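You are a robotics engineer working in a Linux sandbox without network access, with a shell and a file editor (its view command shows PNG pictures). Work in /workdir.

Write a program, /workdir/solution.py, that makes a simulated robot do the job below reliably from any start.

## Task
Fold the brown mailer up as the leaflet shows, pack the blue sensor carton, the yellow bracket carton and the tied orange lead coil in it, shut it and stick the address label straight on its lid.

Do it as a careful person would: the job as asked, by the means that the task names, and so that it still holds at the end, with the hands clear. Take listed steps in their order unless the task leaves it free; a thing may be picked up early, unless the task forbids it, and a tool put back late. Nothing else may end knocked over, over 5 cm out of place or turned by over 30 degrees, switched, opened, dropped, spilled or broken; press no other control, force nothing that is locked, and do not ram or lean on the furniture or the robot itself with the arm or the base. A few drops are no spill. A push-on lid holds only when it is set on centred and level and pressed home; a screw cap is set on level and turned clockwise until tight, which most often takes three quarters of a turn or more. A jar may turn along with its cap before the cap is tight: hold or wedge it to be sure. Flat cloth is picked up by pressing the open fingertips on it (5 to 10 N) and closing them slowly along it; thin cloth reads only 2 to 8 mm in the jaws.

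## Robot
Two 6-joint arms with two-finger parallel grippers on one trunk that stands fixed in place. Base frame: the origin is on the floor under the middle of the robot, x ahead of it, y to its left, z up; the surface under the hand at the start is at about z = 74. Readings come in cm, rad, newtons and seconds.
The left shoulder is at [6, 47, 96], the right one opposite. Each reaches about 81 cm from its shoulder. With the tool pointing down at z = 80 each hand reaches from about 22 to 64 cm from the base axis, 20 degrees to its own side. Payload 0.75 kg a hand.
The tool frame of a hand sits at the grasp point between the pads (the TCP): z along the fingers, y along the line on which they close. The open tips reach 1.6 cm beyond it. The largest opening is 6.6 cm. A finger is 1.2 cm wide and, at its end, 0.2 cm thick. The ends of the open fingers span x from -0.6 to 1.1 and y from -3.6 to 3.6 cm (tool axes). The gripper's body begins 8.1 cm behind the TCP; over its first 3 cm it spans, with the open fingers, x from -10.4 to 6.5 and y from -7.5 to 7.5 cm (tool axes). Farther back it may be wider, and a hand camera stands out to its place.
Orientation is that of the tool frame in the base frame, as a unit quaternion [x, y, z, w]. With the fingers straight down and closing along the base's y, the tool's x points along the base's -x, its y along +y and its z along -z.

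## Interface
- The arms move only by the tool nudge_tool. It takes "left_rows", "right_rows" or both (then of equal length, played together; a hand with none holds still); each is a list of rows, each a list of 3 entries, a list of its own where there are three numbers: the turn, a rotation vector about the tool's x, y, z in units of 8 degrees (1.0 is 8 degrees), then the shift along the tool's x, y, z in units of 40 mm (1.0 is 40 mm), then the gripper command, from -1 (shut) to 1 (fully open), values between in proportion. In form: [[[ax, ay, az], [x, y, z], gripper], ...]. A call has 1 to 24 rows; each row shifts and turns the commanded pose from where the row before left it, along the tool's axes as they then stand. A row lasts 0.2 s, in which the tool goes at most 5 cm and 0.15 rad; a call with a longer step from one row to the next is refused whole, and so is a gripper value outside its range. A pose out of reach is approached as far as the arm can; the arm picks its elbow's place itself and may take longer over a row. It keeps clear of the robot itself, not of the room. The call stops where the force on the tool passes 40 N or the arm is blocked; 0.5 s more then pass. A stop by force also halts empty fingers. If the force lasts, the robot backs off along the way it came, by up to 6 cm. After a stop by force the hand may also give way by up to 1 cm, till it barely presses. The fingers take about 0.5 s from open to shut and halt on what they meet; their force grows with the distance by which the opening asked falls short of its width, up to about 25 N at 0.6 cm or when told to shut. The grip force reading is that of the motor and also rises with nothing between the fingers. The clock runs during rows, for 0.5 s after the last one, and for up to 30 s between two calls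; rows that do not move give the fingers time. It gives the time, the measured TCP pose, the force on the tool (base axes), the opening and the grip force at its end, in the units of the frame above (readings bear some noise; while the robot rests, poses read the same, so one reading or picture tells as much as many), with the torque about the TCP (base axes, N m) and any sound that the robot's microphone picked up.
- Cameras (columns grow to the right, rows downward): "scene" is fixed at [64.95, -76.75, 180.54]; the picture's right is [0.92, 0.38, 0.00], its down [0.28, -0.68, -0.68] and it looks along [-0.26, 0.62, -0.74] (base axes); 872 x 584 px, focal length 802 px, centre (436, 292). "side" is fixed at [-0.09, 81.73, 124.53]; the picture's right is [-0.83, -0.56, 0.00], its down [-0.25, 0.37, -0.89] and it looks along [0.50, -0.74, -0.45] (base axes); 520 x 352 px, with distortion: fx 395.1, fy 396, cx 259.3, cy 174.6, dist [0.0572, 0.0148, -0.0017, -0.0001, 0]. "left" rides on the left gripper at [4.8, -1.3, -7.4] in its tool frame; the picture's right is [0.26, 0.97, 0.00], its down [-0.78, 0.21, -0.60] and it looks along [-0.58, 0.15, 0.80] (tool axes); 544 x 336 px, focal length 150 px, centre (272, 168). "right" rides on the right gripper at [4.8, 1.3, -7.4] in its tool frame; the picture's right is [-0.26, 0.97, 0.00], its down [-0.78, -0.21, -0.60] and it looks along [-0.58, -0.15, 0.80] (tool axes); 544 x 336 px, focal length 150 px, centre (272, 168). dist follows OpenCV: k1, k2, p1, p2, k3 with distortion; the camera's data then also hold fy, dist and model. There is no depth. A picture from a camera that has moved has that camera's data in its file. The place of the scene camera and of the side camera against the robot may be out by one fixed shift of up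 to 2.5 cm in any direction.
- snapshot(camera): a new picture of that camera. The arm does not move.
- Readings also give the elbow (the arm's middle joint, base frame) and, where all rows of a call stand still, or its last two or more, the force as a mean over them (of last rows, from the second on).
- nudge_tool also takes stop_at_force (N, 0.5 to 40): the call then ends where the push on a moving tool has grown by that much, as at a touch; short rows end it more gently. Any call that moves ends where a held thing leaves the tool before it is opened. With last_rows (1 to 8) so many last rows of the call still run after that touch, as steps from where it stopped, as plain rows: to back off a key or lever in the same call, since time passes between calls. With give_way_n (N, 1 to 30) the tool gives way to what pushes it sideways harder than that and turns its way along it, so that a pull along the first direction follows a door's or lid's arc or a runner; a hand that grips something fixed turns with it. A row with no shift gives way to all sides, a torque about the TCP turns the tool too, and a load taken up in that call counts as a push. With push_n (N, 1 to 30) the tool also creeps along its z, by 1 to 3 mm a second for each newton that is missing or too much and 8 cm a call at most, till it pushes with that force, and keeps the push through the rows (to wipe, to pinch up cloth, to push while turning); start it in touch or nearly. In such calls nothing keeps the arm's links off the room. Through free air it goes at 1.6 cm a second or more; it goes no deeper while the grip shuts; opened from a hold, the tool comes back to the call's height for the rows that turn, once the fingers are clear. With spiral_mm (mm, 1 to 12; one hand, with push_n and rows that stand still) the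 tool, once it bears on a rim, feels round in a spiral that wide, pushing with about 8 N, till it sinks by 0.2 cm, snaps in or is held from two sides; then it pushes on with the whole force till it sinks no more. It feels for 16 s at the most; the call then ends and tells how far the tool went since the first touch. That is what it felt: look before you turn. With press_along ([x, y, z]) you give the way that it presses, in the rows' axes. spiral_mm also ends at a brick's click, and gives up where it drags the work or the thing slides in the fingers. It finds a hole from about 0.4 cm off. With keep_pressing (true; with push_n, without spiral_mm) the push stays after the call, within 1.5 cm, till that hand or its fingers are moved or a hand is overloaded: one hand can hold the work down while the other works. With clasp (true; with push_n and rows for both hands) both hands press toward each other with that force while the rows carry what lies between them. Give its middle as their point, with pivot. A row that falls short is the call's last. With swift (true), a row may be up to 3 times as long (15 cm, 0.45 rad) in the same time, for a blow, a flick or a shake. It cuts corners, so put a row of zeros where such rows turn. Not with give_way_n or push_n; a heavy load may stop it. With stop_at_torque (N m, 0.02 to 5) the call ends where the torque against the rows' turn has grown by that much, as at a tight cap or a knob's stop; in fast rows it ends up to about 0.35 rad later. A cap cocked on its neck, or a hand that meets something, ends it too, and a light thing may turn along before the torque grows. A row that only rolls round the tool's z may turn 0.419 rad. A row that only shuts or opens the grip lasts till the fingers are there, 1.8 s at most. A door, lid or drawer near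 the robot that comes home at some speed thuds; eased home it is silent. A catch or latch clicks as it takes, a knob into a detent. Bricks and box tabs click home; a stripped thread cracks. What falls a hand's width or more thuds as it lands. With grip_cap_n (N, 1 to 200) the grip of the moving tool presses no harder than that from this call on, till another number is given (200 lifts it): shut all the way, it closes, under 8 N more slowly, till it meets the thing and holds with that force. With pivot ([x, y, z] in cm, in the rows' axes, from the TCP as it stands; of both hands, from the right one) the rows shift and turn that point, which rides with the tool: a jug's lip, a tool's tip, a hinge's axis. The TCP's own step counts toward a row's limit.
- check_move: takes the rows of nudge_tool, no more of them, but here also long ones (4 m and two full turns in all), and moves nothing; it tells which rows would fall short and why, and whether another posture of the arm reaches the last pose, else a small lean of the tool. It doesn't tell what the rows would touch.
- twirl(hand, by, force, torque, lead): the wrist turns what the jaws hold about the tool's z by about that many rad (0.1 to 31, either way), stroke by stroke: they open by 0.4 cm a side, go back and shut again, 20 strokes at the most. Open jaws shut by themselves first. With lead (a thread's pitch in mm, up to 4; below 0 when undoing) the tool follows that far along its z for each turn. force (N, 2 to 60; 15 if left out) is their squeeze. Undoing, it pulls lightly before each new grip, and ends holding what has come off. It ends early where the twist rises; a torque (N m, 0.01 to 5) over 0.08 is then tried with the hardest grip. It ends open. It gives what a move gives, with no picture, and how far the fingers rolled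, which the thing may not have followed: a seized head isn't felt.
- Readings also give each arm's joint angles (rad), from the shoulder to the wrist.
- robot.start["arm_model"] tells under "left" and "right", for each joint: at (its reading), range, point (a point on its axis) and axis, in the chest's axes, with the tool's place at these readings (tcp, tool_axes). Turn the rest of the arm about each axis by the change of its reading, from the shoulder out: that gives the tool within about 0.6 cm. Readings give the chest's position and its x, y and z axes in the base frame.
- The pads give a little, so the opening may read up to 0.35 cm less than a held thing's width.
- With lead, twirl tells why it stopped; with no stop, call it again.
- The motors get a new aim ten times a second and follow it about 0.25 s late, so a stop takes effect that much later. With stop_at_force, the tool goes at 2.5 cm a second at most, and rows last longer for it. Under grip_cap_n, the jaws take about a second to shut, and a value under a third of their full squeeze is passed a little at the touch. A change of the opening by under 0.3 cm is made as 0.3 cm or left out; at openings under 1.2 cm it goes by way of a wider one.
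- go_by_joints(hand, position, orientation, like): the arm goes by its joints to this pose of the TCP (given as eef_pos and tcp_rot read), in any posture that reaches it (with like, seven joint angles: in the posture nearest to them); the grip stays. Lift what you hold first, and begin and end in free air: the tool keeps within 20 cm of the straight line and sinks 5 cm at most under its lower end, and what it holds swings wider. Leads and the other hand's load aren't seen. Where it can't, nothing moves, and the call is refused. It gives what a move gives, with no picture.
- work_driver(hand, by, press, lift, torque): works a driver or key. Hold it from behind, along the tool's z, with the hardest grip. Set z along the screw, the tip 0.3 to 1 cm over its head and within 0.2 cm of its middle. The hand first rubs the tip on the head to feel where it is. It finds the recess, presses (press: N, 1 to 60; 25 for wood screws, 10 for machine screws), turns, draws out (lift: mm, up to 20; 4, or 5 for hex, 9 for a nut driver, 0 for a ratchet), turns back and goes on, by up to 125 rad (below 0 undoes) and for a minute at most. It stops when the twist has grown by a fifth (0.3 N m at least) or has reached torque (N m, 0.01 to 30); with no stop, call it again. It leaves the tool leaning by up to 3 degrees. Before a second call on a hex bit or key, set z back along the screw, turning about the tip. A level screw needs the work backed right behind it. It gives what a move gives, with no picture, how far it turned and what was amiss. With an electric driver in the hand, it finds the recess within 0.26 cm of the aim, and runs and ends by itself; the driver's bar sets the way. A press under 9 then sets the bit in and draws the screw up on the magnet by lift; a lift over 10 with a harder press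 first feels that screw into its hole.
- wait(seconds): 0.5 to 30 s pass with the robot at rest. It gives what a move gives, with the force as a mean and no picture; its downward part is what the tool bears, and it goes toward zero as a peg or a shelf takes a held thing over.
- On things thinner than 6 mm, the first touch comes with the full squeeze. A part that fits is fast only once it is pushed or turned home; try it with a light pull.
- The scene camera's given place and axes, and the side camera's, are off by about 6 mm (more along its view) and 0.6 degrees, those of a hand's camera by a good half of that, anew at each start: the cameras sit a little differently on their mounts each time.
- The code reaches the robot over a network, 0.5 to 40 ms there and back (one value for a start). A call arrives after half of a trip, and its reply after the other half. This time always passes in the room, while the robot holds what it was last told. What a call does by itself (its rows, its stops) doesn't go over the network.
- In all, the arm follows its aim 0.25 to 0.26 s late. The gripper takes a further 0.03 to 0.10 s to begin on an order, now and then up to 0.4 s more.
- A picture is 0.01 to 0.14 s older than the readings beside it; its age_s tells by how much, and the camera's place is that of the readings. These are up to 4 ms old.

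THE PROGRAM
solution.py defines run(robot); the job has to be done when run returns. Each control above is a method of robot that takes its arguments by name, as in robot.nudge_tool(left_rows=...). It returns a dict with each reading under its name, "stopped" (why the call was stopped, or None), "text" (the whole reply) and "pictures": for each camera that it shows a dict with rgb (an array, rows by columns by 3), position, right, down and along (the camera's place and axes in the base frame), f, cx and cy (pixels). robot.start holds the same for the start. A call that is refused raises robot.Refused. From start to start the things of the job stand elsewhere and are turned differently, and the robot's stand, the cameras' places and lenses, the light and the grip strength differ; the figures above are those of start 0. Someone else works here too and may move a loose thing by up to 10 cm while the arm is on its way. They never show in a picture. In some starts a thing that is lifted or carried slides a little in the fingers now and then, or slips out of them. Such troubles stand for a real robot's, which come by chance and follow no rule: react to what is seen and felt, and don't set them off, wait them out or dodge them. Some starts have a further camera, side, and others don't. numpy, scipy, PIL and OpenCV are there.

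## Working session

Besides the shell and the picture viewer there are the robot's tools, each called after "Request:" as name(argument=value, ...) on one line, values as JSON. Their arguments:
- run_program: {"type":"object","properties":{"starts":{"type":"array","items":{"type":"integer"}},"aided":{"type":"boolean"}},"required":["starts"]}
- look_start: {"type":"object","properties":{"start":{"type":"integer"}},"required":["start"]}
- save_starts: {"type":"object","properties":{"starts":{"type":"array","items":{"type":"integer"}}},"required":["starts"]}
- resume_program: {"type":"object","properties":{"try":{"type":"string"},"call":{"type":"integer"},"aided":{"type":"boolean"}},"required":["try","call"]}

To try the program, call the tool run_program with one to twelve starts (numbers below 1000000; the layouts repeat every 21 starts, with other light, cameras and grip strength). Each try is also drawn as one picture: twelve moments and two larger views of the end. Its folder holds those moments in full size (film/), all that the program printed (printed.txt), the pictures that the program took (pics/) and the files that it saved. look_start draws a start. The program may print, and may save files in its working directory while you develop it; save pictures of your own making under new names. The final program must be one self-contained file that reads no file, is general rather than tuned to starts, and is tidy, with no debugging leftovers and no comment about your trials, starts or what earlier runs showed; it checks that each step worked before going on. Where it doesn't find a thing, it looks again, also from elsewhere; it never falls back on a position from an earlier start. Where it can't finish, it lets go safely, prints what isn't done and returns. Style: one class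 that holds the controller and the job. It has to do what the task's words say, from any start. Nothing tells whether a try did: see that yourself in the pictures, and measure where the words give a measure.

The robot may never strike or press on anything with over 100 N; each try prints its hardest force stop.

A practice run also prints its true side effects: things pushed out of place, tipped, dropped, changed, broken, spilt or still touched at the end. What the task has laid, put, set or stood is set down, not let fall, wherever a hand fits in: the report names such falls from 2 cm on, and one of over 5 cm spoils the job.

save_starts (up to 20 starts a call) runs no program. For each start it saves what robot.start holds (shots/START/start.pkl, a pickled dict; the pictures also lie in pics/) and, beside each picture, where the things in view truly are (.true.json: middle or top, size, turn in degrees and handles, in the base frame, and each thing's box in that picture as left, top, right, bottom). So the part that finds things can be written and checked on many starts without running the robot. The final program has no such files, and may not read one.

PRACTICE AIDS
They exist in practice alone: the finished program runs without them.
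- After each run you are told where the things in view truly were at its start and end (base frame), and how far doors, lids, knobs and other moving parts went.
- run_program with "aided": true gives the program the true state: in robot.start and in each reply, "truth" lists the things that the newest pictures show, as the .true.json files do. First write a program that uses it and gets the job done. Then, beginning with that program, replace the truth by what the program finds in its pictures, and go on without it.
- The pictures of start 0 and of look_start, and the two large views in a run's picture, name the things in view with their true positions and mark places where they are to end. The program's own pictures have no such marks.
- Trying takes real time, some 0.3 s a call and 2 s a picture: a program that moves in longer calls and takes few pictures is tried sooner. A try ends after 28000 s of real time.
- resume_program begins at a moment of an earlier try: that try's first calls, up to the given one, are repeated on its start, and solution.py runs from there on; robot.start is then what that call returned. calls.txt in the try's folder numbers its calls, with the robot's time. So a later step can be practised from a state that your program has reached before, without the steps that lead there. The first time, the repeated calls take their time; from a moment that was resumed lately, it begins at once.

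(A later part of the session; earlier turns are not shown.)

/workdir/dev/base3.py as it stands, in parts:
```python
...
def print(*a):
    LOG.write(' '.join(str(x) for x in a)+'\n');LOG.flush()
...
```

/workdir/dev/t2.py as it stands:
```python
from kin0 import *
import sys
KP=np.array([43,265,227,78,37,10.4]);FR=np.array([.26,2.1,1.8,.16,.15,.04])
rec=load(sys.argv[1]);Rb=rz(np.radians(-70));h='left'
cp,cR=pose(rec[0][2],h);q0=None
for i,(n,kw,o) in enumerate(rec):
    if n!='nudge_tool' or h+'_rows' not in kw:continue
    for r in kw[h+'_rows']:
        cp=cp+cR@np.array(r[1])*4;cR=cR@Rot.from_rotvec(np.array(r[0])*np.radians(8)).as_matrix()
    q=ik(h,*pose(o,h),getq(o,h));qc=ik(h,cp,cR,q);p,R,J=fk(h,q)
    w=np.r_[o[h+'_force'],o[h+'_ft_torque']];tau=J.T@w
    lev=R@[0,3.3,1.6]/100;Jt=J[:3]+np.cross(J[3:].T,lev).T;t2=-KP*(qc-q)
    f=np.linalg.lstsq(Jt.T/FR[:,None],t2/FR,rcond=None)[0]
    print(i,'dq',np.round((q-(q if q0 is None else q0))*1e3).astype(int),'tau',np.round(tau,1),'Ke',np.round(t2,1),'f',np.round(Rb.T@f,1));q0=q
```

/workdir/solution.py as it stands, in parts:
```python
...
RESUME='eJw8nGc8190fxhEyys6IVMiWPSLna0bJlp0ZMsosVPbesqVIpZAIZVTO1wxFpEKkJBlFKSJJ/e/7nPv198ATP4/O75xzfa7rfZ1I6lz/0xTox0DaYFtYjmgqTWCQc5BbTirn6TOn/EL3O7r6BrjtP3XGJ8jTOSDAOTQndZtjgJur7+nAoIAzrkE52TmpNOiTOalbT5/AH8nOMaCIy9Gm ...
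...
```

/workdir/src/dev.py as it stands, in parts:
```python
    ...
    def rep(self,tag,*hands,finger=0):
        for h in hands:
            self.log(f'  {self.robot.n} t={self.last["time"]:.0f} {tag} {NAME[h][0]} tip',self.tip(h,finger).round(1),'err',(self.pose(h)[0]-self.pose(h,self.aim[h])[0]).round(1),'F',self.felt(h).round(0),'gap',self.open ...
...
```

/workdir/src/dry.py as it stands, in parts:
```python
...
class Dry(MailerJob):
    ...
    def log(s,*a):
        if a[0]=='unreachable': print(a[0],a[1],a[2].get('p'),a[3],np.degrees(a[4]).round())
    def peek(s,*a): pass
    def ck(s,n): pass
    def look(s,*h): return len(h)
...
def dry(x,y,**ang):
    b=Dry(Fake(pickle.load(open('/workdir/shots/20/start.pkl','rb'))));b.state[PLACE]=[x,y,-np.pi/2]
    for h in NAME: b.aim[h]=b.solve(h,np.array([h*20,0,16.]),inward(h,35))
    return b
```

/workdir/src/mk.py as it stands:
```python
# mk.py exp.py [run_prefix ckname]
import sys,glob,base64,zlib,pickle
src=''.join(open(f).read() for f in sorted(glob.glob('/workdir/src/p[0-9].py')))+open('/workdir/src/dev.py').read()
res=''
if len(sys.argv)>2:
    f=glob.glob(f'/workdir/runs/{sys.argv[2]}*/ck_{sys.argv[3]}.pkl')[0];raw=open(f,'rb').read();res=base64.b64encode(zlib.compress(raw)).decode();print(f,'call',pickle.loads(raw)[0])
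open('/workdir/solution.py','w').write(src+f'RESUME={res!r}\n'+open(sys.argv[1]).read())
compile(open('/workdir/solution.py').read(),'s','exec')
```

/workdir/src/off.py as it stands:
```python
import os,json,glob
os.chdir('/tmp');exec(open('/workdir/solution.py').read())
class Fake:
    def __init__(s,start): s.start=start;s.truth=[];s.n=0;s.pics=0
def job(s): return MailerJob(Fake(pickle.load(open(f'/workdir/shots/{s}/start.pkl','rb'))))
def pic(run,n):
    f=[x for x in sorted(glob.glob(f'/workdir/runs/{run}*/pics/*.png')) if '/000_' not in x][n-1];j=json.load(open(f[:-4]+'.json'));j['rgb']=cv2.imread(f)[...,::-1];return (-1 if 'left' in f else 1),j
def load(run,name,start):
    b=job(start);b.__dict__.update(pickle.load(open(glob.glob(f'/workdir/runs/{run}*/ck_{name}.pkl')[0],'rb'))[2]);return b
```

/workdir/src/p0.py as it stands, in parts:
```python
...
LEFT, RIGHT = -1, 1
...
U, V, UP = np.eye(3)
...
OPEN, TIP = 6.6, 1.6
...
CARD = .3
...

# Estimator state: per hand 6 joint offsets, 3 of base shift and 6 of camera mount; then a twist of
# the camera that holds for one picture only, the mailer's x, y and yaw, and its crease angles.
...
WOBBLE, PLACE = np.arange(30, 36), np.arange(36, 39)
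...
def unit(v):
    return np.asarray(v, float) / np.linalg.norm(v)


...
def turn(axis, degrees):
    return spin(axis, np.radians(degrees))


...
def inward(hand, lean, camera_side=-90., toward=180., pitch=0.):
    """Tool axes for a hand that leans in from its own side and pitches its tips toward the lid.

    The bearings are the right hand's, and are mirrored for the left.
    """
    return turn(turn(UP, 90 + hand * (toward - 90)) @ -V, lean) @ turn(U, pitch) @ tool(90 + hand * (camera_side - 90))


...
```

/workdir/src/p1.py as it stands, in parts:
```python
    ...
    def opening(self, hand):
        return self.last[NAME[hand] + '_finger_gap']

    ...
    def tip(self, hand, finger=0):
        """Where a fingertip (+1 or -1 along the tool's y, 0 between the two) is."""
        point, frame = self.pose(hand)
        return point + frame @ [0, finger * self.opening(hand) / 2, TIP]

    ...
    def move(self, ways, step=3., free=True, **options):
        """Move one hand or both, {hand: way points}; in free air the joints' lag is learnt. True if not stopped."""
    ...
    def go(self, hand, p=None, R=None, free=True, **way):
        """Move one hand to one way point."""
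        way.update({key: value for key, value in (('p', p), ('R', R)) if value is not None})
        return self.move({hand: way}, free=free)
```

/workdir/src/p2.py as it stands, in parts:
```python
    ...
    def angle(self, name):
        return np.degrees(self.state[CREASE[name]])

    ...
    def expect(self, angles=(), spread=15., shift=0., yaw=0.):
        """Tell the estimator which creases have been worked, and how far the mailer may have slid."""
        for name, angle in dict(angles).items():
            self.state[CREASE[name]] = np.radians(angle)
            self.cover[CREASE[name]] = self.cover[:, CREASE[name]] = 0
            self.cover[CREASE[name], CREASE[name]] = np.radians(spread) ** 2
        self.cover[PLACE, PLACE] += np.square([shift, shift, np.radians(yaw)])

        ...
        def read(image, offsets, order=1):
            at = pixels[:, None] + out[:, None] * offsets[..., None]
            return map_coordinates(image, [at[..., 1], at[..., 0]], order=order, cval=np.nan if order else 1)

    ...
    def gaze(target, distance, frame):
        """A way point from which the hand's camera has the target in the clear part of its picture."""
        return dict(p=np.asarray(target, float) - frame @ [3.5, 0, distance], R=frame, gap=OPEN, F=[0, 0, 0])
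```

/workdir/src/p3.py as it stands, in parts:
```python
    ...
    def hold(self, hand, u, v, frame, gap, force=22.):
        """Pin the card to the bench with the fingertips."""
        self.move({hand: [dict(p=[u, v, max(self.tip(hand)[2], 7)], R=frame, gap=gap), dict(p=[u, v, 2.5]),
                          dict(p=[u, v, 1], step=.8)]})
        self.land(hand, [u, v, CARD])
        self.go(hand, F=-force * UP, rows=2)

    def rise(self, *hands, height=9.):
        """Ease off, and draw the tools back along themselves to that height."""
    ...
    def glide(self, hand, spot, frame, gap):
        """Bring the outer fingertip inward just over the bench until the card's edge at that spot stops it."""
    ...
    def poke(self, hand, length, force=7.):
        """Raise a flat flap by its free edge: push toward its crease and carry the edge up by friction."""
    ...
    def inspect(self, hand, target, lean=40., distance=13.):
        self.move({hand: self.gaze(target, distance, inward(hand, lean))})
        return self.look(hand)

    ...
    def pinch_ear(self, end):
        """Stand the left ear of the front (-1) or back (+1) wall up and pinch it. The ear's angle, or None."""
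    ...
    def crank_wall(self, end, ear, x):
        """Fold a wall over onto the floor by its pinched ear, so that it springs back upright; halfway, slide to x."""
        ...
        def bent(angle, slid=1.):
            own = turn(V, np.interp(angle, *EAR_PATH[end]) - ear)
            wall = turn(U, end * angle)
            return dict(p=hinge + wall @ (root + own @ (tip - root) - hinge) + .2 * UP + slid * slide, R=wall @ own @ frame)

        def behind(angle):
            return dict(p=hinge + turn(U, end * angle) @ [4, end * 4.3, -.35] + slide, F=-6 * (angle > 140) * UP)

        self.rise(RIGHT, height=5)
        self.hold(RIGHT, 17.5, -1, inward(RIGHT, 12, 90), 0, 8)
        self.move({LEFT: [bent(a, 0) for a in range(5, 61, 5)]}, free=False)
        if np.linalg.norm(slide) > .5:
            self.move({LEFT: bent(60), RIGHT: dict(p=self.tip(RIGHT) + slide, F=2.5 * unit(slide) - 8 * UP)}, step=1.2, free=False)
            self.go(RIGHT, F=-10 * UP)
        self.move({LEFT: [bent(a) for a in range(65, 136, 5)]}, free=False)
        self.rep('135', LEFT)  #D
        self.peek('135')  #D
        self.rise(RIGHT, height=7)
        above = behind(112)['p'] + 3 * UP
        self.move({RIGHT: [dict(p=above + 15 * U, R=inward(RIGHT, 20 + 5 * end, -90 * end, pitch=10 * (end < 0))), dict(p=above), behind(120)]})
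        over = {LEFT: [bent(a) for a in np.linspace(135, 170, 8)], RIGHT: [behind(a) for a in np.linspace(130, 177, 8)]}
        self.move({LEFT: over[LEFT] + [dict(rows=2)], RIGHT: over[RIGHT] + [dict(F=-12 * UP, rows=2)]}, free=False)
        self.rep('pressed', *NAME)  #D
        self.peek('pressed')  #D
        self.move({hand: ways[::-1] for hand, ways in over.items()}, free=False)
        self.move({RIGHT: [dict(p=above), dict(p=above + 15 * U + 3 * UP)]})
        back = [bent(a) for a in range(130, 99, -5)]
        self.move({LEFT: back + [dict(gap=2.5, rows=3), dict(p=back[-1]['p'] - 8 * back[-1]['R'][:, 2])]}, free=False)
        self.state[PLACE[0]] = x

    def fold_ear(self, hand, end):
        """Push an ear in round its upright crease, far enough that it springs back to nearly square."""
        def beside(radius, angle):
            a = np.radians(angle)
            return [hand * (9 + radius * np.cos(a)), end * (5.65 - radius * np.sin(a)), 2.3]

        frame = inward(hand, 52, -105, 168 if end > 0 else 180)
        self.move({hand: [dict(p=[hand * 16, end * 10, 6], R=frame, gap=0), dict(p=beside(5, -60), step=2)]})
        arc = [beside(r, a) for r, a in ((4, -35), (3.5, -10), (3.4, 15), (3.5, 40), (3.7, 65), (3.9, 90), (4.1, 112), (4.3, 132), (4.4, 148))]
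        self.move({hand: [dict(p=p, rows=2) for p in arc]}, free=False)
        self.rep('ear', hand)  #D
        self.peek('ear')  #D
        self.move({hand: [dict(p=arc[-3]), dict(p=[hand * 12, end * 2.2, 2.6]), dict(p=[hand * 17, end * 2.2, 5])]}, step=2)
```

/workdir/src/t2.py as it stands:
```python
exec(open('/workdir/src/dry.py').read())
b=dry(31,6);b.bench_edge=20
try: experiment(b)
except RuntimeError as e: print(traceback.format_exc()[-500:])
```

View /workdir/v/s.png

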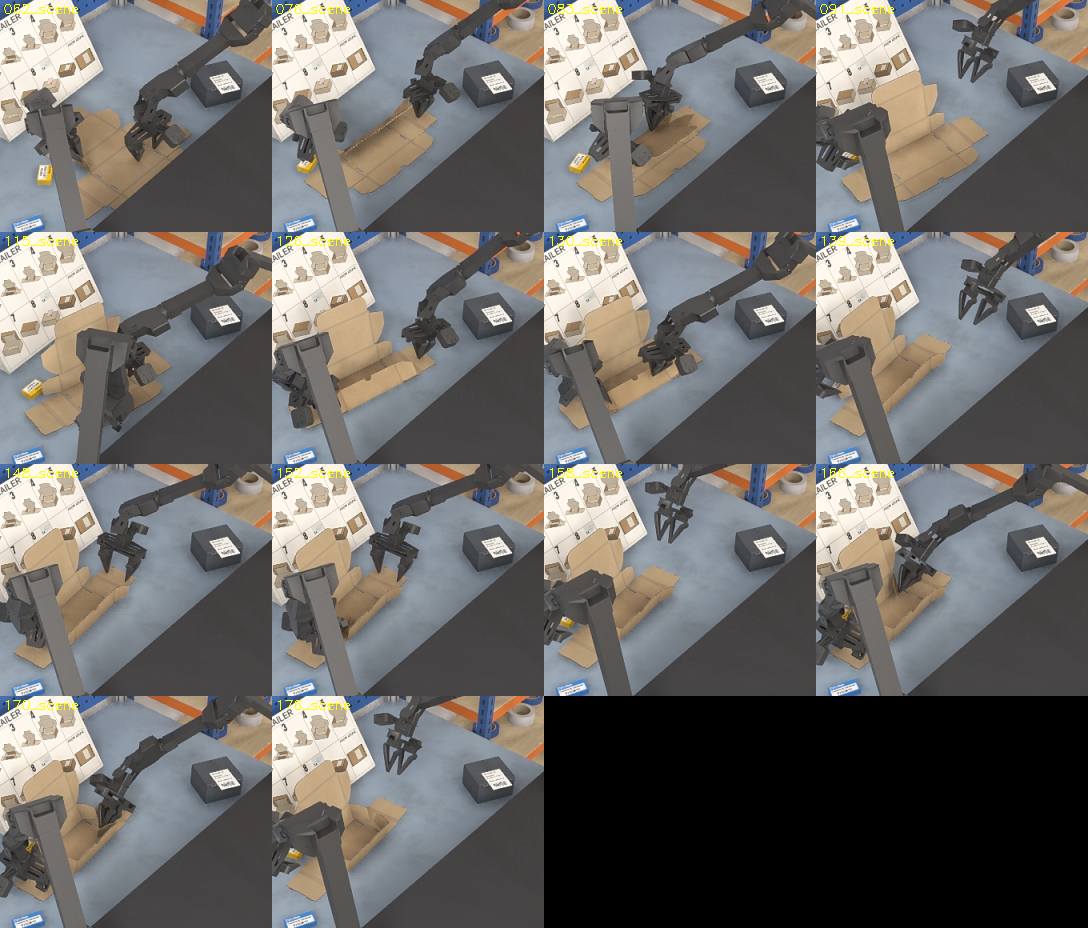

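```bash
cd /workdir/src; python3 - <<'E'
s=open('p3.py').read()
a=s.index("        def behind(angle):");b=s.index("    def fold_ear")
new='''        self.rise(RIGHT, height=5)
        self.hold(RIGHT, 18.5, -1, inward(RIGHT, 15, 90), 0, 9)
        self.move({LEFT: [bent(a, 0) for a in range(5, 61, 5)]}, free=False)
        if np.linalg.norm(slide) > .5:
            self.move({LEFT: bent(60), RIGHT: dict(p=self.tip(RIGHT) + slide, F=2.5 * unit(slide) - 8 * UP)}, step=1.2, free=False)
            self.go(RIGHT, F=-10 * UP)
        arc = [bent(a) for a in range(65, 166, 5)]
        self.move({LEFT: arc + [dict(rows=2)]}, free=False)
        self.rep('cranked', LEFT)  #D
        self.peek('cranked')  #D
        self.move({LEFT: arc[-2:1:-1] + [dict(gap=2.5, rows=3), dict(p=arc[2]['p'] - 8 * arc[2]['R'][:, 2])]}, free=False)
        self.state[PLACE[0]] = x

'''
s=s[:a]+new+s[b:]
s=s.replace("[dict(p=[hand * 16, end * 10, 6], R=frame, gap=0), dict(p=beside(5, -60), step=2)]","[dict(p=[hand * 18, end * 9.5, 5], R=frame, gap=0), dict(p=beside(4.6, -50), step=2)]")
s+='''
    def roll_wall(self, hand):
        """Lift a side flap, roll its inner wall over the ears and squeeze the double wall until its tabs are home."""
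        if not self.glide(hand, (hand * 21.25, -.3), inward(hand, 20), 3.5):
            return False
        shift = hand * self.poke(hand, 5.44)[0] - 15.81
        self.log('   shift', shift)  #D
        self.peek('poked')  #D
        ways = [dict(p=[hand * u, -.3, z], R=inward(hand, lean, pitch=pitch), gap=gap, finger=hand) for u, z, lean, pitch, gap in ROLL_PATH]
        self.move({hand: ways[:2]}, step=1.2, free=False)
        for w in ways[2:]:  #D
            if w is ways[9]:  #D
                self.rise(-hand, height=12)  #D
            self.move({hand: w}, step=1, free=False)  #D
            self.rep('roll', hand, finger=hand)  #D
            self.peek('roll')  #D
        return True
'''
open('p3.py','w').write(s)
s=open('p0.py').read()
s=s.replace("# Estimator state:","""# The inner fingertip's way as it rolls a side wall over: u, z, the tool's lean and pitch, and the opening.
ROLL_PATH = ((23.5, .6, 35, 0, 0), (19.6, .7, 35, 0, 0), (18.5, 3.1, 35, 5, 0), (16.6, 6.3, 35, 12, 0), (13.3, 8.6, 33, 20, 0),
             (9.45, 9.2, 30, 20, 1.5), (6.55, 8.3, 28, 20, 4.5), (5.5, 6.7, 25, 20, 4.7), (5.75, 4.9, 12, 20, 4),
             (6.75, 3.4, 3, 20, 2.9), (8.5, 2.7, 0, 20, .7))

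# Estimator state:""")
open('p0.py','w').write(s)
E
cat > x2.py <<'E'
def overview(b,*hands):
    b.move({h:b.gaze([h*9,-4,2],15,inward(h,40)) for h in hands});return b.look(*hands)
def floor_hold(b):
    R=inward(RIGHT,0,90,pitch=10*(b.state[PLACE[0]]>37));b.go(RIGHT,[9,-2,12],R,gap=OPEN);b.hold(RIGHT,5.6,-1.5,R,OPEN)
def flap_hold(b,hand):
    b.go(hand,[hand*19,-2,12],inward(hand,12,180),gap=OPEN);b.hold(hand,hand*18.5,0,inward(hand,12,180),OPEN,22)
def need(b,n,a):
    assert b.angle(n)>a,n
def walls(b):
    for end,n in((1,'back'),(-1,'front')):
        if end<0 or isinstance(b,globals().get('Dry',int)):
            floor_hold(b);b.expect(shift=.2,yaw=1);b.inspect(LEFT,[-10,5*end,0])
            e=b.pinch_ear(end);assert e;b.ck(n+'pinch')
        else: e=78
        b.crank_wall(end,e,41)
        b.expect({n:75,(n+' ear',LEFT):-5,(n+' ear',RIGHT):-8},8,shift=.7,yaw=3);b.expect({'lid':0},3);b.rise(RIGHT,height=13);overview(b,LEFT,RIGHT);b.ck(n);need(b,n,65)
    for h in (LEFT,RIGHT):
        flap_hold(b,-h)
        for end,n in((1,'back ear'),(-1,'front ear')):
            b.fold_ear(h,end);b.expect({(n,h):73},shift=.3,yaw=1);b.expect({'back':b.angle('back'),'front':b.angle('front')},6)
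        b.rise(-h)
    overview(b,LEFT,RIGHT);b.ck('ears');b.peek()
def sides(b,h):
    R=inward(-h,12,90,pitch=8);b.go(-h,[-h*6,-2,12],R,gap=0);b.hold(-h,-h*3.3,-1,R,0)
    b.expect(shift=.2,yaw=1);b.inspect(h,[h*14,-2,0]);b.ck('held')
    assert b.roll_wall(h)
    b.ck('pinched');b.move({h:[dict(gap=4,rows=3)]});b.peek('open');b.rise(h,height=13);b.peek('end')
def experiment(b):
    walls(b);sides(b,LEFT)
E
python3 mk.py x2.py 028 backpinch;  python3 t2.py
```

```text
/workdir/runs/028_start20/ck_backpinch.pkl call 47
crank_wall:672<walls:781<experiment:795 {'l cam bearL': 0.5}
fold_ear:685<walls:786<experiment:795 {'l finger bearL': -0.2}
fold_ear:685<walls:786<experiment:795 {'l finger fearL': 0.4}
fold_ear:685<walls:786<experiment:795 {'r rail block': -0.7, 'r finger bearR': -0.1}
fold_ear:690<walls:786<experiment:795 {'r rail block': 0.3}
fold_ear:685<walls:786<experiment:795 {'r rail block': -0.7, 'r d405 block': 0.4, 'r finger fearR': 0.2}
fold_ear:690<walls:786<experiment:795 {'r rail block': 0.3}
overview:768<walls:788<experiment:795 {'r rail block': 0.5}
roll_wall:704<sides:792<experiment:795 {'l limit5': 0.6}
roll_wall:704<sides:792<experiment:795 {'l limit5': 0.3}
roll_wall:704<sides:792<experiment:795 {'l limit5': 0.1}
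roll_wall:704<sides:792<experiment:795 {'l limit5': 0.1}
roll_wall:704<sides:792<experiment:795 {'l limit5': 0.6}
sides:793<experiment:795 {'l finger fearL': -0.3}
```

```bash
cd /workdir/src; python3 - <<'E'
s=open('p0.py').read()
a=s.index("ROLL_PATH =");b=s.index("# Estimator state:")
s=s[:a]+"""ROLL_PATH = ((23.5, .6, 35, 0, 0), (19.6, .7, 35, 0, 0), (18.5, 3.1, 35, 0, 0), (16.6, 6.3, 35, 0, 0), (13.3, 8.6, 33, 0, 0),
             (9.45, 9.2, 30, 4, 1.5), (6.55, 8.3, 27, 9, 4.5), (5.5, 6.7, 22, 14, 4.6), (5.75, 4.9, 12, 19, 4),
             (6.75, 3.4, 3, 20, 2.9), (8.5, 2.7, 0, 20, .7))

"""+s[b:]
open('p0.py','w').write(s)
E
sed -i 's/hand \* 18, end \* 9.5, 5\]/hand * 16.5, end * 9.2, 6.5]/' p3.py
python3 mk.py x2.py 028 backpinch;  python3 t2.py
```

```text
/workdir/runs/028_start20/ck_backpinch.pkl call 47
crank_wall:672<walls:781<experiment:795 {'l cam bearL': 0.5}
fold_ear:685<walls:786<experiment:795 {'l finger bearL': -0.2}
fold_ear:685<walls:786<experiment:795 {'l finger fearL': 0.4}
fold_ear:685<walls:786<experiment:795 {'r finger bearR': -0.1}
fold_ear:690<walls:786<experiment:795 {'r rail block': 0.3}
fold_ear:685<walls:786<experiment:795 {'r rail block': 0.4, 'r finger fearR': 0.2}
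fold_ear:690<walls:786<experiment:795 {'r rail block': 0.3}
overview:768<walls:788<experiment:795 {'r rail block': 0.5}
sides:793<experiment:795 {'l finger fearL': -0.3}
```

Request:
resume_program(try="028_start20", call=47, aided=true)

```text
start 20: the program ran to its end; ended at 262 s after 126 calls; force stops 0; side effects: none; picture: runs/030_start20/film.png
truly, at the start (base frame, cm): brown mailer middle [31.3, 0.2, 74.1], turned -87.0 degrees; blue sensor carton middle [35.0, 38.4, 74.9], turned -115.0 degrees; brown mailer inside top [31.7, 0.3, 74.3], turned -87.0 degrees; yellow bracket carton middle [44.7, 23.5, 74.9], turned 130.0 degrees; tied orange lead coil middle [64.7, 34.0, 74.8], turned -112.0 degrees; address label middle [27.2, -33.1, 81.5], turned -118.0 degrees; brown mailer back wall middle [39.8, 0.7, 74.1], turned to -0.0 degrees (shut 90.0, open 0.0); brown mailer right back ear middle [40.3, -10.8, 74.1], turned to 0.0 degrees (shut 90.0, open 0.0); brown mailer right outer wall middle [32.0, -12.0, 74.1], turned to -0.0 degrees (shut 90.0, open 0.0); brown mailer right wall top middle [32.2, -15.2, 74.1], turned to 0.0 degrees (shut 90.0, open 0.0); brown mailer front wall middle [22.8, -0.2, 74.1], turned to 0.0 degrees (shut 90.0, open 0.0); brown mailer right front ear middle [23.5, -11.7, 74.1], turned to -0.0 degrees (shut 90.0, open 0.0); brown mailer lid middle [48.2, 1.2, 74.1], turned to -0.0 degrees (shut 90.0, open 0.0); brown mailer right inner wall middle [32.3, -18.4, 74.1], turned to 0.0 degrees (shut 90.0, open 0.0); brown mailer right lid wing middle [48.9, -9.1, 74.1], turned to 0.0 degrees (shut 90.0, open 0.0); brown mailer left back ear middle [39.0, 12.2, 74.1], turned to 0.0 degrees (shut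 90.0, open 0.0)
truly, at the end (base frame, cm): brown mailer middle [40.1, 3.3, 74.2], turned -88.0 degrees; blue sensor carton middle [35.0, 38.4, 74.9], turned -115.0 degrees; brown mailer inside top [40.5, 3.3, 74.4], turned -88.0 degrees; yellow bracket carton middle [51.3, 22.1, 74.9], turned 109.0 degrees; tied orange lead coil middle [64.7, 34.0, 74.8], turned -112.0 degrees; address label middle [27.2, -33.1, 81.5], turned -118.0 degrees; brown mailer left inner wall middle [39.8, 14.9, 82.2], turned to 35.9 degrees (shut 90.0, open 0.0); brown mailer left wall top middle [39.7, 16.0, 79.2], turned to 23.8 degrees (shut 90.0, open 0.0); brown mailer left front ear middle [35.1, 12.7, 77.7], turned to 77.5 degrees (shut 90.0, open 0.0); brown mailer left outer wall middle [39.8, 14.3, 76.5], turned to 55.4 degrees (shut 90.0, open 0.0); brown mailer left back ear middle [44.9, 13.4, 77.7], turned to 68.0 degrees (shut 90.0, open 0.0); brown mailer right front ear middle [35.6, -6.4, 77.9], turned to 76.0 degrees (shut 90.0, open 0.0); brown mailer front wall middle [33.1, 3.1, 76.8], turned to 62.8 degrees (shut 90.0, open 0.0); brown mailer left lid wing middle [51.5, 14.0, 83.8], turned to 0.0 degrees (shut 90.0, open 0.0); brown mailer lid middle [51.7, 3.7, 83.8], turned to -0.4 degrees (shut 90.0, open 0.0); brown mailer back wall middle [47.3, 3.5, 76.7], turned to 58.2 degrees (shut 90.0, open 0.0)
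truly, parts that move: brown mailer back wall turns from 90 (shut) to 0 (open) degrees: -0 at the start, -0 to 143.5 on the way, 58.2 at the end; brown mailer right back ear turns from 90 (shut) to 0 (open) degrees: 0 at the start, -13.8 to 0 on the way, -1.4 at the end; brown mailer right outer wall turns from 90 (shut) to 0 (open) degrees: -0 at the start, -11.7 to 0.4 on the way, -0 at the end; brown mailer right wall top turns from 90 (shut) to 0 (open) degrees: 0 at the start, -0.2 to 4.1 on the way, 1 at the end; brown mailer front wall turns from 90 (shut) to 0 (open) degrees: 0 at the start, 0 to 78.8 on the way, 62.8 at the end; brown mailer right front ear turns from 90 (shut) to 0 (open) degrees: -0 at the start, -26.6 to 151.3 on the way, 76 at the end; brown mailer lid turns from 90 (shut) to 0 (open) degrees: -0 at the start, -0.4 to -0 on the way, -0.4 at the end; brown mailer right inner wall turns from 90 (shut) to 0 (open) degrees: 0 at the start, 0 to 4.7 on the way, 1.1 at the end
```

```bash
cd /workdir; ./L | grep -v "glide\|land\| ear " | cut -c1-190 | sed -n '/ck front /,$p'; ls runs/030*/pics | tail -22 | tr '\n' ' '
```

```text
== ck front 100 t=162
 look pic25 l ok 249 0.25 [ 41.4   6.5 -94.8] err [-0.1 -0.1 -0.8] front=72 back=52 lid=-4 fearL=91(75) bearL=75(67) fearR=72(76) bearR=117(-1) outerR=-0(-3)
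 look pic26 r ok 192 0.50 [ 41.4   6.6 -94.8] err [-0.1 -0.  -0.8] front=72 back=52 lid=-4 fearL=81(75) bearL=67(67) fearR=74(76) bearR=117(-1) outerR=-0(-3)
== ck ears 130 t=219
 #131 pic27  TRUE [41.5, 6.6] -94.0 tilt 1 fearL=75 bearL=67 fearR=76 outerR=-3
 look pic28 l ok 159 0.25 [ 41.5   6.6 -95. ] err [-0.2 -0.1 -1. ] front=72(72) back=52(51) lid=-4 fearL=82(75) bearL=67 fearR=75(76) bearR=118(-1)
== ck held 139 t=232
   lever 0 r 5.4 [-21.02  -0.16  -0.08] [-4. -6.  4.]
   lever 27 r 5.4 [-20.43  -0.19   2.37] [-11.  -1.   1.]
   lever 50 r 5.6 [-19.17  -0.19   4.21] [-10.  -1.   4.]
   shift -0.22984732799588237
 #149 pic29 poked TRUE [41.6, 6.5] -95.0  front=72 back=52 fearL=75 innerL=12 fearR=76
  151 t=248 roll l tip [-19.4   0.1   3.1] err [-0.9  0.4 -0. ] F [-4. -1. -1.] gap 0.0 26.1
 #152 pic30 roll TRUE [41.6, 6.3] -95.0  front=72 back=52 fearL=75 ridgeL=9 innerL=30 fearR=76
  153 t=249 roll l tip [-17.1   0.1   6.4] err [-0.5  0.4  0.1] F [-2.  1. -2.] gap 0.0 25.7
 #154 pic31 roll TRUE [41.6, 6.3] -95.0  front=72 back=52 fearL=75 bearL=67 outerL=14 ridgeL=14 innerL=39 fearR=76
  155 t=251 roll l tip [-13.8  -0.    8.7] err [-0.5  0.3  0.1] F [-2.  2. -3.] gap 0.0 26.3
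 #156 pic32 roll TRUE [41.5, 6.3] -95.0  front=72 back=52 fearL=75 bearL=67 outerL=32 ridgeL=14 innerL=48 fearR=76
  157 t=252 roll l tip [-9.8  0.   9.2] err [-0.3  0.3  0. ] F [-2. -0. -1.] gap 1.48 0.1
 #158 pic33 roll TRUE [41.5, 6.3] -95.0  front=72 back=52 fearL=75 bearL=67 outerL=53 ridgeL=13 innerL=59 fearR=76
  159 t=254 roll l tip [-6.9  0.1  8.3] err [-0.3  0.3  0. ] F [-1.  1.  3.] gap 4.52 0.0
 #160 pic34 roll TRUE [41.5, 6.3] -95.0  front=72 back=52 fearL=80 bearL=73 outerL=66 ridgeL=13 innerL=74 fearR=76
  161 t=255 roll l tip [-5.4  0.4  8.3] err [0.1 0.6 1.6] F [-5. -7. 23.] gap 4.47 0.1
 #162 pic35 roll TRUE [41.7, 6.1] -96.0  front=72 back=51 fearL=84 bearL=84 outerL=75 ridgeL=43 innerL=40 fearR=76
  163 t=256 roll l tip [-4.   0.2  7.7] err [1.7 0.5 2.7] F [-1. -9. 25.] gap 3.87 0.1
 #164 pic36 roll TRUE [41.7, 6.1] -96.0  front=72 back=52 fearL=94 bearL=103 outerL=90 ridgeL=45 innerL=32 fearR=76
  166 t=258 roll l tip [-4.1  0.5  7. ] err [2.6 0.7 3.5] F [ 1. -8. 27.] gap 2.86 0.0
 #167 pic37 roll TRUE [41.7, 6.1] -96.0  front=71 back=54 fearL=122 bearL=112 outerL=99 ridgeL=38 innerL=39 fearR=76
  168 t=259 roll l tip [-5.4  0.7  6.5] err [2.9 0.9 3.7] F [ 1. -8. 29.] gap 0.83 3.7
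 #169 pic38 roll TRUE [41.7, 6.1] -96.0  front=68 back=56 fearL=145 bearL=121 outerL=105 ridgeL=39 innerL=36 fearR=76
== ck pinched 169 t=259
 #171 pic39 open TRUE [41.8, 7.4] -96.0  front=64 back=59 fearL=138 bearL=123 outerL=105 ridgeL=24 innerL=64 fearR=76
 #173 pic40 end TRUE [40.1, 3.3] -88.0 tilt 1 front=63 back=58 fearL=78 bearL=68 outerL=55 ridgeL=24 innerL=36 fearR=76
end t=262 calls 173
183_scene.json 183_scene.png 185_scene.json 185_scene.png 187_scene.json 187_scene.png 189_scene.json 189_scene.png 191_scene.json 191_scene.png 193_scene.json 193_scene.png 195_scene.json 195_scene.png 198_scene.json 198_scene.png 200_scene.json 200_scene.png 202_scene.json 202_scene.png 204_scene.json 204_scene.png 
```

```bash
cd /workdir; ./L | grep "TRUE\|look\| ear " | cut -c1-150 | head -22;  python3 sheet.py last scene 4 1.1 310,170,560,400 119,128,135,141,147,153,162,183,187,191,193,195,198,200,202,204;ls runs/030*/pics/*scene.png | sed 's/.*\///;s/_scene.png//' | tr '\n' ' '
```

```text
 #58 pic13 cranked TRUE [39.9, 5.9] -90.0 tilt 1 back=144 bearL=-76 bearR=-14 outerR=-4 innerR=2
 look pic14 l ok 163 0.25 [ 40.6   5.9 -93.2] err [-0.  -0.  -0.2] back=72 bearL=-13(-7) outerR=-0(-4)
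 look pic15 r ok 173 0.50 [ 40.4   5.9 -93.3] err [-0.2 -0.  -0.3] back=72 bearL=-12(-7) outerR=-0(-4)
 look pic16 l ok 139 0.25 [ 40.6   5.9 -93.3] err [-0.2 -0.2 -0.3] back=72(71) bearL=-12
 #85 pic17 pinched TRUE [40.5, 6.3] -93.0  back=71 fearL=86
 #94 pic18 cranked TRUE [41.8, 6.7] -95.0 tilt 2 fearL=-42 bearL=-5 outerL=2 fearR=-27 outerR=-6 ridgeR=2 innerR=3
 look pic19 l ok 223 0.25 [ 41.4   6.7 -94.8] err [-0.2 -0.1 -0.8] front=78 back=72 lid=-4 fearL=3(4) bearL=-12(-7) fearR=-5(-10)
 look pic20 r ok 216 0.38 [ 41.3   6.7 -94.9] err [-0.3 -0.1 -0.9] front=78 back=72 lid=-4 fearL=3(4) bearL=-12(-7) fearR=-6(-10)
  107 t=177 ear l tip [-5.5  3.2  1.7] err [-0.3 -0.1 -0.6] F [-1. -5.  3.] gap 0.0 23.8
 #108 pic21 ear TRUE [41.5, 6.8] -94.0 tilt 1 back=56 fearL=4 bearL=136 fearR=-10 outerR=-3
  111 t=185 ear l tip [-5.3 -2.9  2. ] err [-0.   0.4 -0.3] F [ 1.  3. -3.] gap 0.0 22.9
 #112 pic22 ear TRUE [41.5, 6.8] -94.0 tilt 1 front=74 fearL=150 bearL=68 fearR=-10 outerR=-3
  120 t=204 ear r tip [5.3 2.8 2. ] err [ 0.  -0.5 -0.3] F [ 4. -3.  2.] gap 0.0 26.0
 #121 pic23 ear TRUE [41.6, 6.6] -94.0  back=50 fearL=75 bearL=67 fearR=-10 outerR=-2
  124 t=212 ear r tip [ 5.2 -3.3  2.2] err [-0.  -0.  -0.1] F [ 5. -1.  2.] gap 0.0 25.5
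 #125 pic24 ear TRUE [41.6, 6.6] -94.0 tilt 1 front=72 fearL=75 bearL=67 fearR=151 outerR=-3
 look pic25 l ok 249 0.25 [ 41.4   6.5 -94.8] err [-0.1 -0.1 -0.8] front=72 back=52 lid=-4 fearL=91(75) bearL=75(67) fearR=72(76) bearR=117(-1) outerR
 look pic26 r ok 192 0.50 [ 41.4   6.6 -94.8] err [-0.1 -0.  -0.8] front=72 back=52 lid=-4 fearL=81(75) bearL=67(67) fearR=74(76) bearR=117(-1) outerR
 #131 pic27  TRUE [41.5, 6.6] -94.0 tilt 1 fearL=75 bearL=67 fearR=76 outerR=-3
 look pic28 l ok 159 0.25 [ 41.5   6.6 -95. ] err [-0.2 -0.1 -1. ] front=72(72) back=52(51) lid=-4 fearL=82(75) bearL=67 fearR=75(76) bearR=118(-1)
 #149 pic29 poked TRUE [41.6, 6.5] -95.0  front=72 back=52 fearL=75 innerL=12 fearR=76
 #152 pic30 roll TRUE [41.6, 6.3] -95.0  front=72 back=52 fearL=75 ridgeL=9 innerL=30 fearR=76
/workdir/runs/030_start20 9
063 077 110 120 136 140 150 154 160 180 183 185 187 189 191 193 195 198 200 202 204 
```

View /workdir/v/s.png

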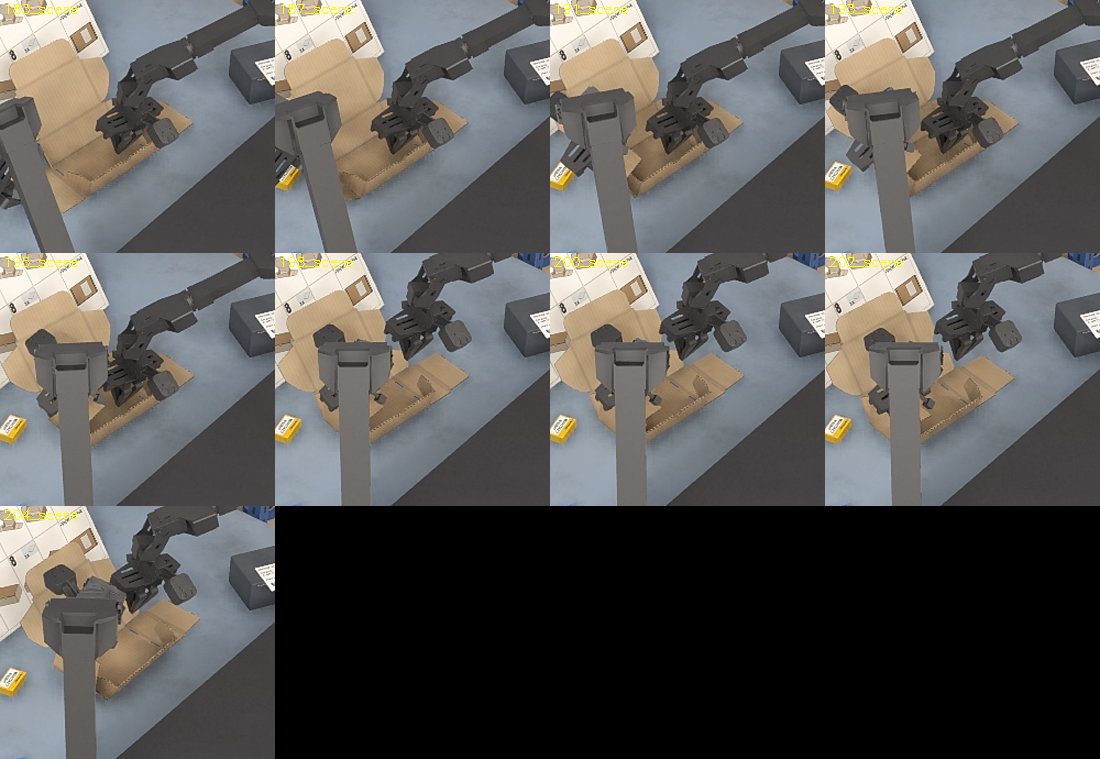

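```bash
cd /workdir; python3 sheet.py last scene 3 1.2 300,140,600,400 120,136,140,150,154,160; cat src/rec.py; python3 src/rec.py 030 101 102 103 104 105 106 107 2>&1 | cut -c1-220 | head -30
```

```text
/workdir/runs/030_start20 6
exec(open('/workdir/src/off.py').read())
import sys
f=open(glob.glob(f'/workdir/runs/{sys.argv[1]}*/rec.pkl')[0],'rb');R={}
while 1:
    try: n,name,kw,out=pickle.load(f);R[n]=name,kw,out
    except EOFError: break
for n in map(int,sys.argv[2].split(',')):
    name,kw,o=R[n]
    for h in('left','right'):
        if h+'_rows' in kw:
            Q=Rotation.from_quat(o[h+'_tcp_rot']).as_matrix();print(n,h,len(kw[h+'_rows']),'shift',(np.sum([r[1] for r in kw[h+'_rows']],0)*4@Q.T).round(2),'pos',o[h+'_eef_pos'],'F',o[h+'_force'],'q',o[h+'_joint angles'][:6] if h+'_joint angles' in o else '',o['stopped'] and o['stopped'][:80])
101 right 14 shift [ 0.07  2.24 -1.3 ] pos [37.78, -12.42, 87.97] F [-1.9, -3.3, 0.4] q [0.768, 0.382, 0.0, 1.681, 0.178, 0.895] None
```

View /workdir/v/s.png

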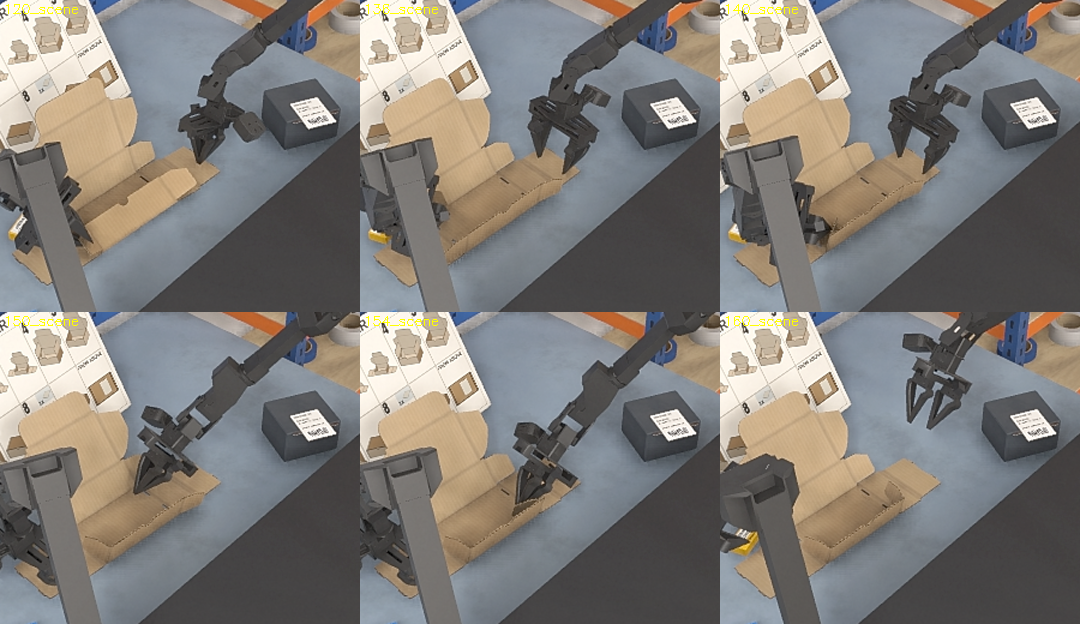

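```bash
cd /workdir/src; python3 - <<'E'
s=open('p0.py').read()
a=s.index("ROLL_PATH =");b=s.index("# Estimator state:")
s=s[:a]+"""ROLL_PATH = ((23.5, .6, 35, 0, 0), (18.8, .7, 35, 0, 0), (18, 2.6, 35, 0, 0), (16.6, 5.3, 35, 0, 0), (14, 7.5, 35, 0, 3),
             (10.6, 8.5, 36, 2, 6.6), (7.3, 8, 35, 5, 6.6), (5.6, 6.7, 28, 10, 4.8), (5.75, 4.9, 14, 18, 4),
             (6.75, 3.4, 4, 20, 2.9), (8.5, 2.7, 0, 20, .7))

"""+s[b:]
open('p0.py','w').write(s)
s=open('p3.py').read()
a=s.index("        def beside(radius, angle):");b=s.index("    def roll_wall")
s=s[:a]+'''        wall = turn(U, end * self.angle('back' if end > 0 else 'front'))

        def beside(radius, angle, height):
            a = np.radians(angle)
            return end * 5.65 * V + wall @ [hand * (9 + radius * np.cos(a)), end * height, radius * np.sin(a)] + CARD / 2 * UP

        frame = inward(hand, 52, -105, 168 if end > 0 else 180)
        self.move({hand: [dict(p=[hand * 16.5, end * 9.5, 6.5], R=frame, gap=0), dict(p=beside(4.6, -45, 3.3), step=2)]})
        arc = [beside(*way) for way in ((3.5, -15, 3.2), (3.3, 15, 3.1), (3.4, 40, 2.9), (3.6, 65, 2.7), (3.8, 90, 2.5),
                                        (4, 112, 2.3), (4.2, 132, 2.1), (4.3, 148, 1.9))]
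        self.move({hand: [dict(p=p, rows=2) for p in arc]}, free=False)
        self.rep('ear', hand)  #D
        self.peek('ear')  #D
        self.move({hand: [dict(p=beside(4, 115, 1.8)), dict(p=beside(4, 60, 1.8)), dict(p=[hand * 17, end * 3, 5])]}, step=2, free=False)

'''+s[b:]
open('p3.py','w').write(s)
s=open('x2.py').read()
s=s.replace("    for h in (LEFT,RIGHT):\n        flap_hold","def ears(b):\n    for h in (LEFT,RIGHT):\n        flap_hold")
s=s.replace("walls(b);sides","ears(b);sides").replace("b.ck('ears');b.peek()","b.ck('ears');b.peek();need(b,'back',65)")
open('x2.py','w').write(s)
E
cat > t2.py <<'E'
exec(open('/workdir/src/dry.py').read())
import sys
b=dry(41,6);b.bench_edge=20
if len(sys.argv)>1:
    d=pickle.loads(zlib.decompress(base64.b64decode(RESUME)))[2];b.__dict__.update(d)
try: experiment(b)
except RuntimeError as e: print(traceback.format_exc()[-500:])
E
python3 mk.py x2.py 030 front;  python3 t2.py r
```

```text
/workdir/runs/030_start20/ck_front.pkl call 100
fold_ear:687<ears:790<experiment:799 {'l finger bearL': -0.1}
fold_ear:687<ears:790<experiment:799 {'r finger bearR': 0.6}
sides:797<experiment:799 {'l finger fearL': -0.2}
```

Request:
resume_program(try="030_start20", call=100, aided=true)

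```text
start 20: the program ran to its end; ended at 262 s after 73 calls; force stops 0; side effects: none; picture: runs/031_start20/film.png
truly, at the start (base frame, cm): brown mailer middle [31.3, 0.2, 74.1], turned -87.0 degrees; blue sensor carton middle [35.0, 38.4, 74.9], turned -115.0 degrees; brown mailer inside top [31.7, 0.3, 74.3], turned -87.0 degrees; yellow bracket carton middle [44.7, 23.5, 74.9], turned 130.0 degrees; tied orange lead coil middle [64.7, 34.0, 74.8], turned -112.0 degrees; address label middle [27.2, -33.1, 81.5], turned -118.0 degrees; brown mailer back wall middle [39.8, 0.7, 74.1], turned to -0.0 degrees (shut 90.0, open 0.0); brown mailer right back ear middle [40.3, -10.8, 74.1], turned to 0.0 degrees (shut 90.0, open 0.0); brown mailer right outer wall middle [32.0, -12.0, 74.1], turned to -0.0 degrees (shut 90.0, open 0.0); brown mailer right wall top middle [32.2, -15.2, 74.1], turned to 0.0 degrees (shut 90.0, open 0.0); brown mailer front wall middle [22.8, -0.2, 74.1], turned to 0.0 degrees (shut 90.0, open 0.0); brown mailer right front ear middle [23.5, -11.7, 74.1], turned to -0.0 degrees (shut 90.0, open 0.0); brown mailer lid middle [48.2, 1.2, 74.1], turned to -0.0 degrees (shut 90.0, open 0.0); brown mailer right inner wall middle [32.3, -18.4, 74.1], turned to 0.0 degrees (shut 90.0, open 0.0); brown mailer right lid wing middle [48.9, -9.1, 74.1], turned to 0.0 degrees (shut 90.0, open 0.0); brown mailer left back ear middle [39.0, 12.2, 74.1], turned to 0.0 degrees (shut 90.0, open 0.0)
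truly, at the end (base frame, cm): brown mailer middle [41.8, 6.1, 74.2], turned -96.0 degrees; blue sensor carton middle [35.0, 38.4, 74.9], turned -115.0 degrees; brown mailer inside top [42.2, 6.1, 74.4], turned -96.0 degrees; yellow bracket carton middle [51.5, 22.1, 74.9], turned 107.0 degrees; tied orange lead coil middle [64.7, 34.0, 74.8], turned -112.0 degrees; address label middle [27.2, -33.1, 81.5], turned -118.0 degrees; brown mailer left front ear middle [38.4, 16.1, 77.6], turned to 75.9 degrees (shut 90.0, open 0.0); brown mailer right front ear middle [36.6, -2.9, 77.8], turned to 78.2 degrees (shut 90.0, open 0.0); brown mailer front wall middle [35.2, 6.8, 76.9], turned to 69.8 degrees (shut 90.0, open 0.0); brown mailer right back ear middle [45.5, -4.1, 77.8], turned to 71.1 degrees (shut 90.0, open 0.0); brown mailer right lid wing middle [51.2, -5.1, 84.7], turned to 0.0 degrees (shut 90.0, open 0.0); brown mailer left back ear middle [47.4, 15.3, 77.7], turned to 73.6 degrees (shut 90.0, open 0.0); brown mailer lid middle [52.1, 5.2, 84.5], turned to -0.0 degrees (shut 90.0, open 0.0); brown mailer left outer wall middle [43.0, 18.3, 74.1], turned to 0.5 degrees (shut 90.0, open 0.0); brown mailer right outer wall middle [40.6, -6.1, 74.2], turned to -2.2 degrees (shut 90.0, open 0.0); brown mailer back wall middle [48.6, 5.5, 76.9], turned to 65.3 degrees (shut 90.0, open 0.0)
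truly, parts that move: brown mailer back wall turns from 90 (shut) to 0 (open) degrees: -0 at the start, -0 to 143.5 on the way, 65.3 at the end; brown mailer right back ear turns from 90 (shut) to 0 (open) degrees: 0 at the start, -13.8 to 142.7 on the way, 71.1 at the end; brown mailer right outer wall turns from 90 (shut) to 0 (open) degrees: -0 at the start, -11.7 to 0.4 on the way, -2.2 at the end; brown mailer right wall top turns from 90 (shut) to 0 (open) degrees: 0 at the start, -0.2 to 4.1 on the way, 0.9 at the end; brown mailer front wall turns from 90 (shut) to 0 (open) degrees: 0 at the start, 0 to 78.8 on the way, 69.8 at the end; brown mailer right front ear turns from 90 (shut) to 0 (open) degrees: -0 at the start, -26.6 to 155.2 on the way, 78.2 at the end; brown mailer lid turns from 90 (shut) to 0 (open) degrees: -0 at the start, -0 to -0 on the way, -0 at the end; brown mailer right inner wall turns from 90 (shut) to 0 (open) degrees: 0 at the start, 0 to 4.7 on the way, 1.3 at the end
```

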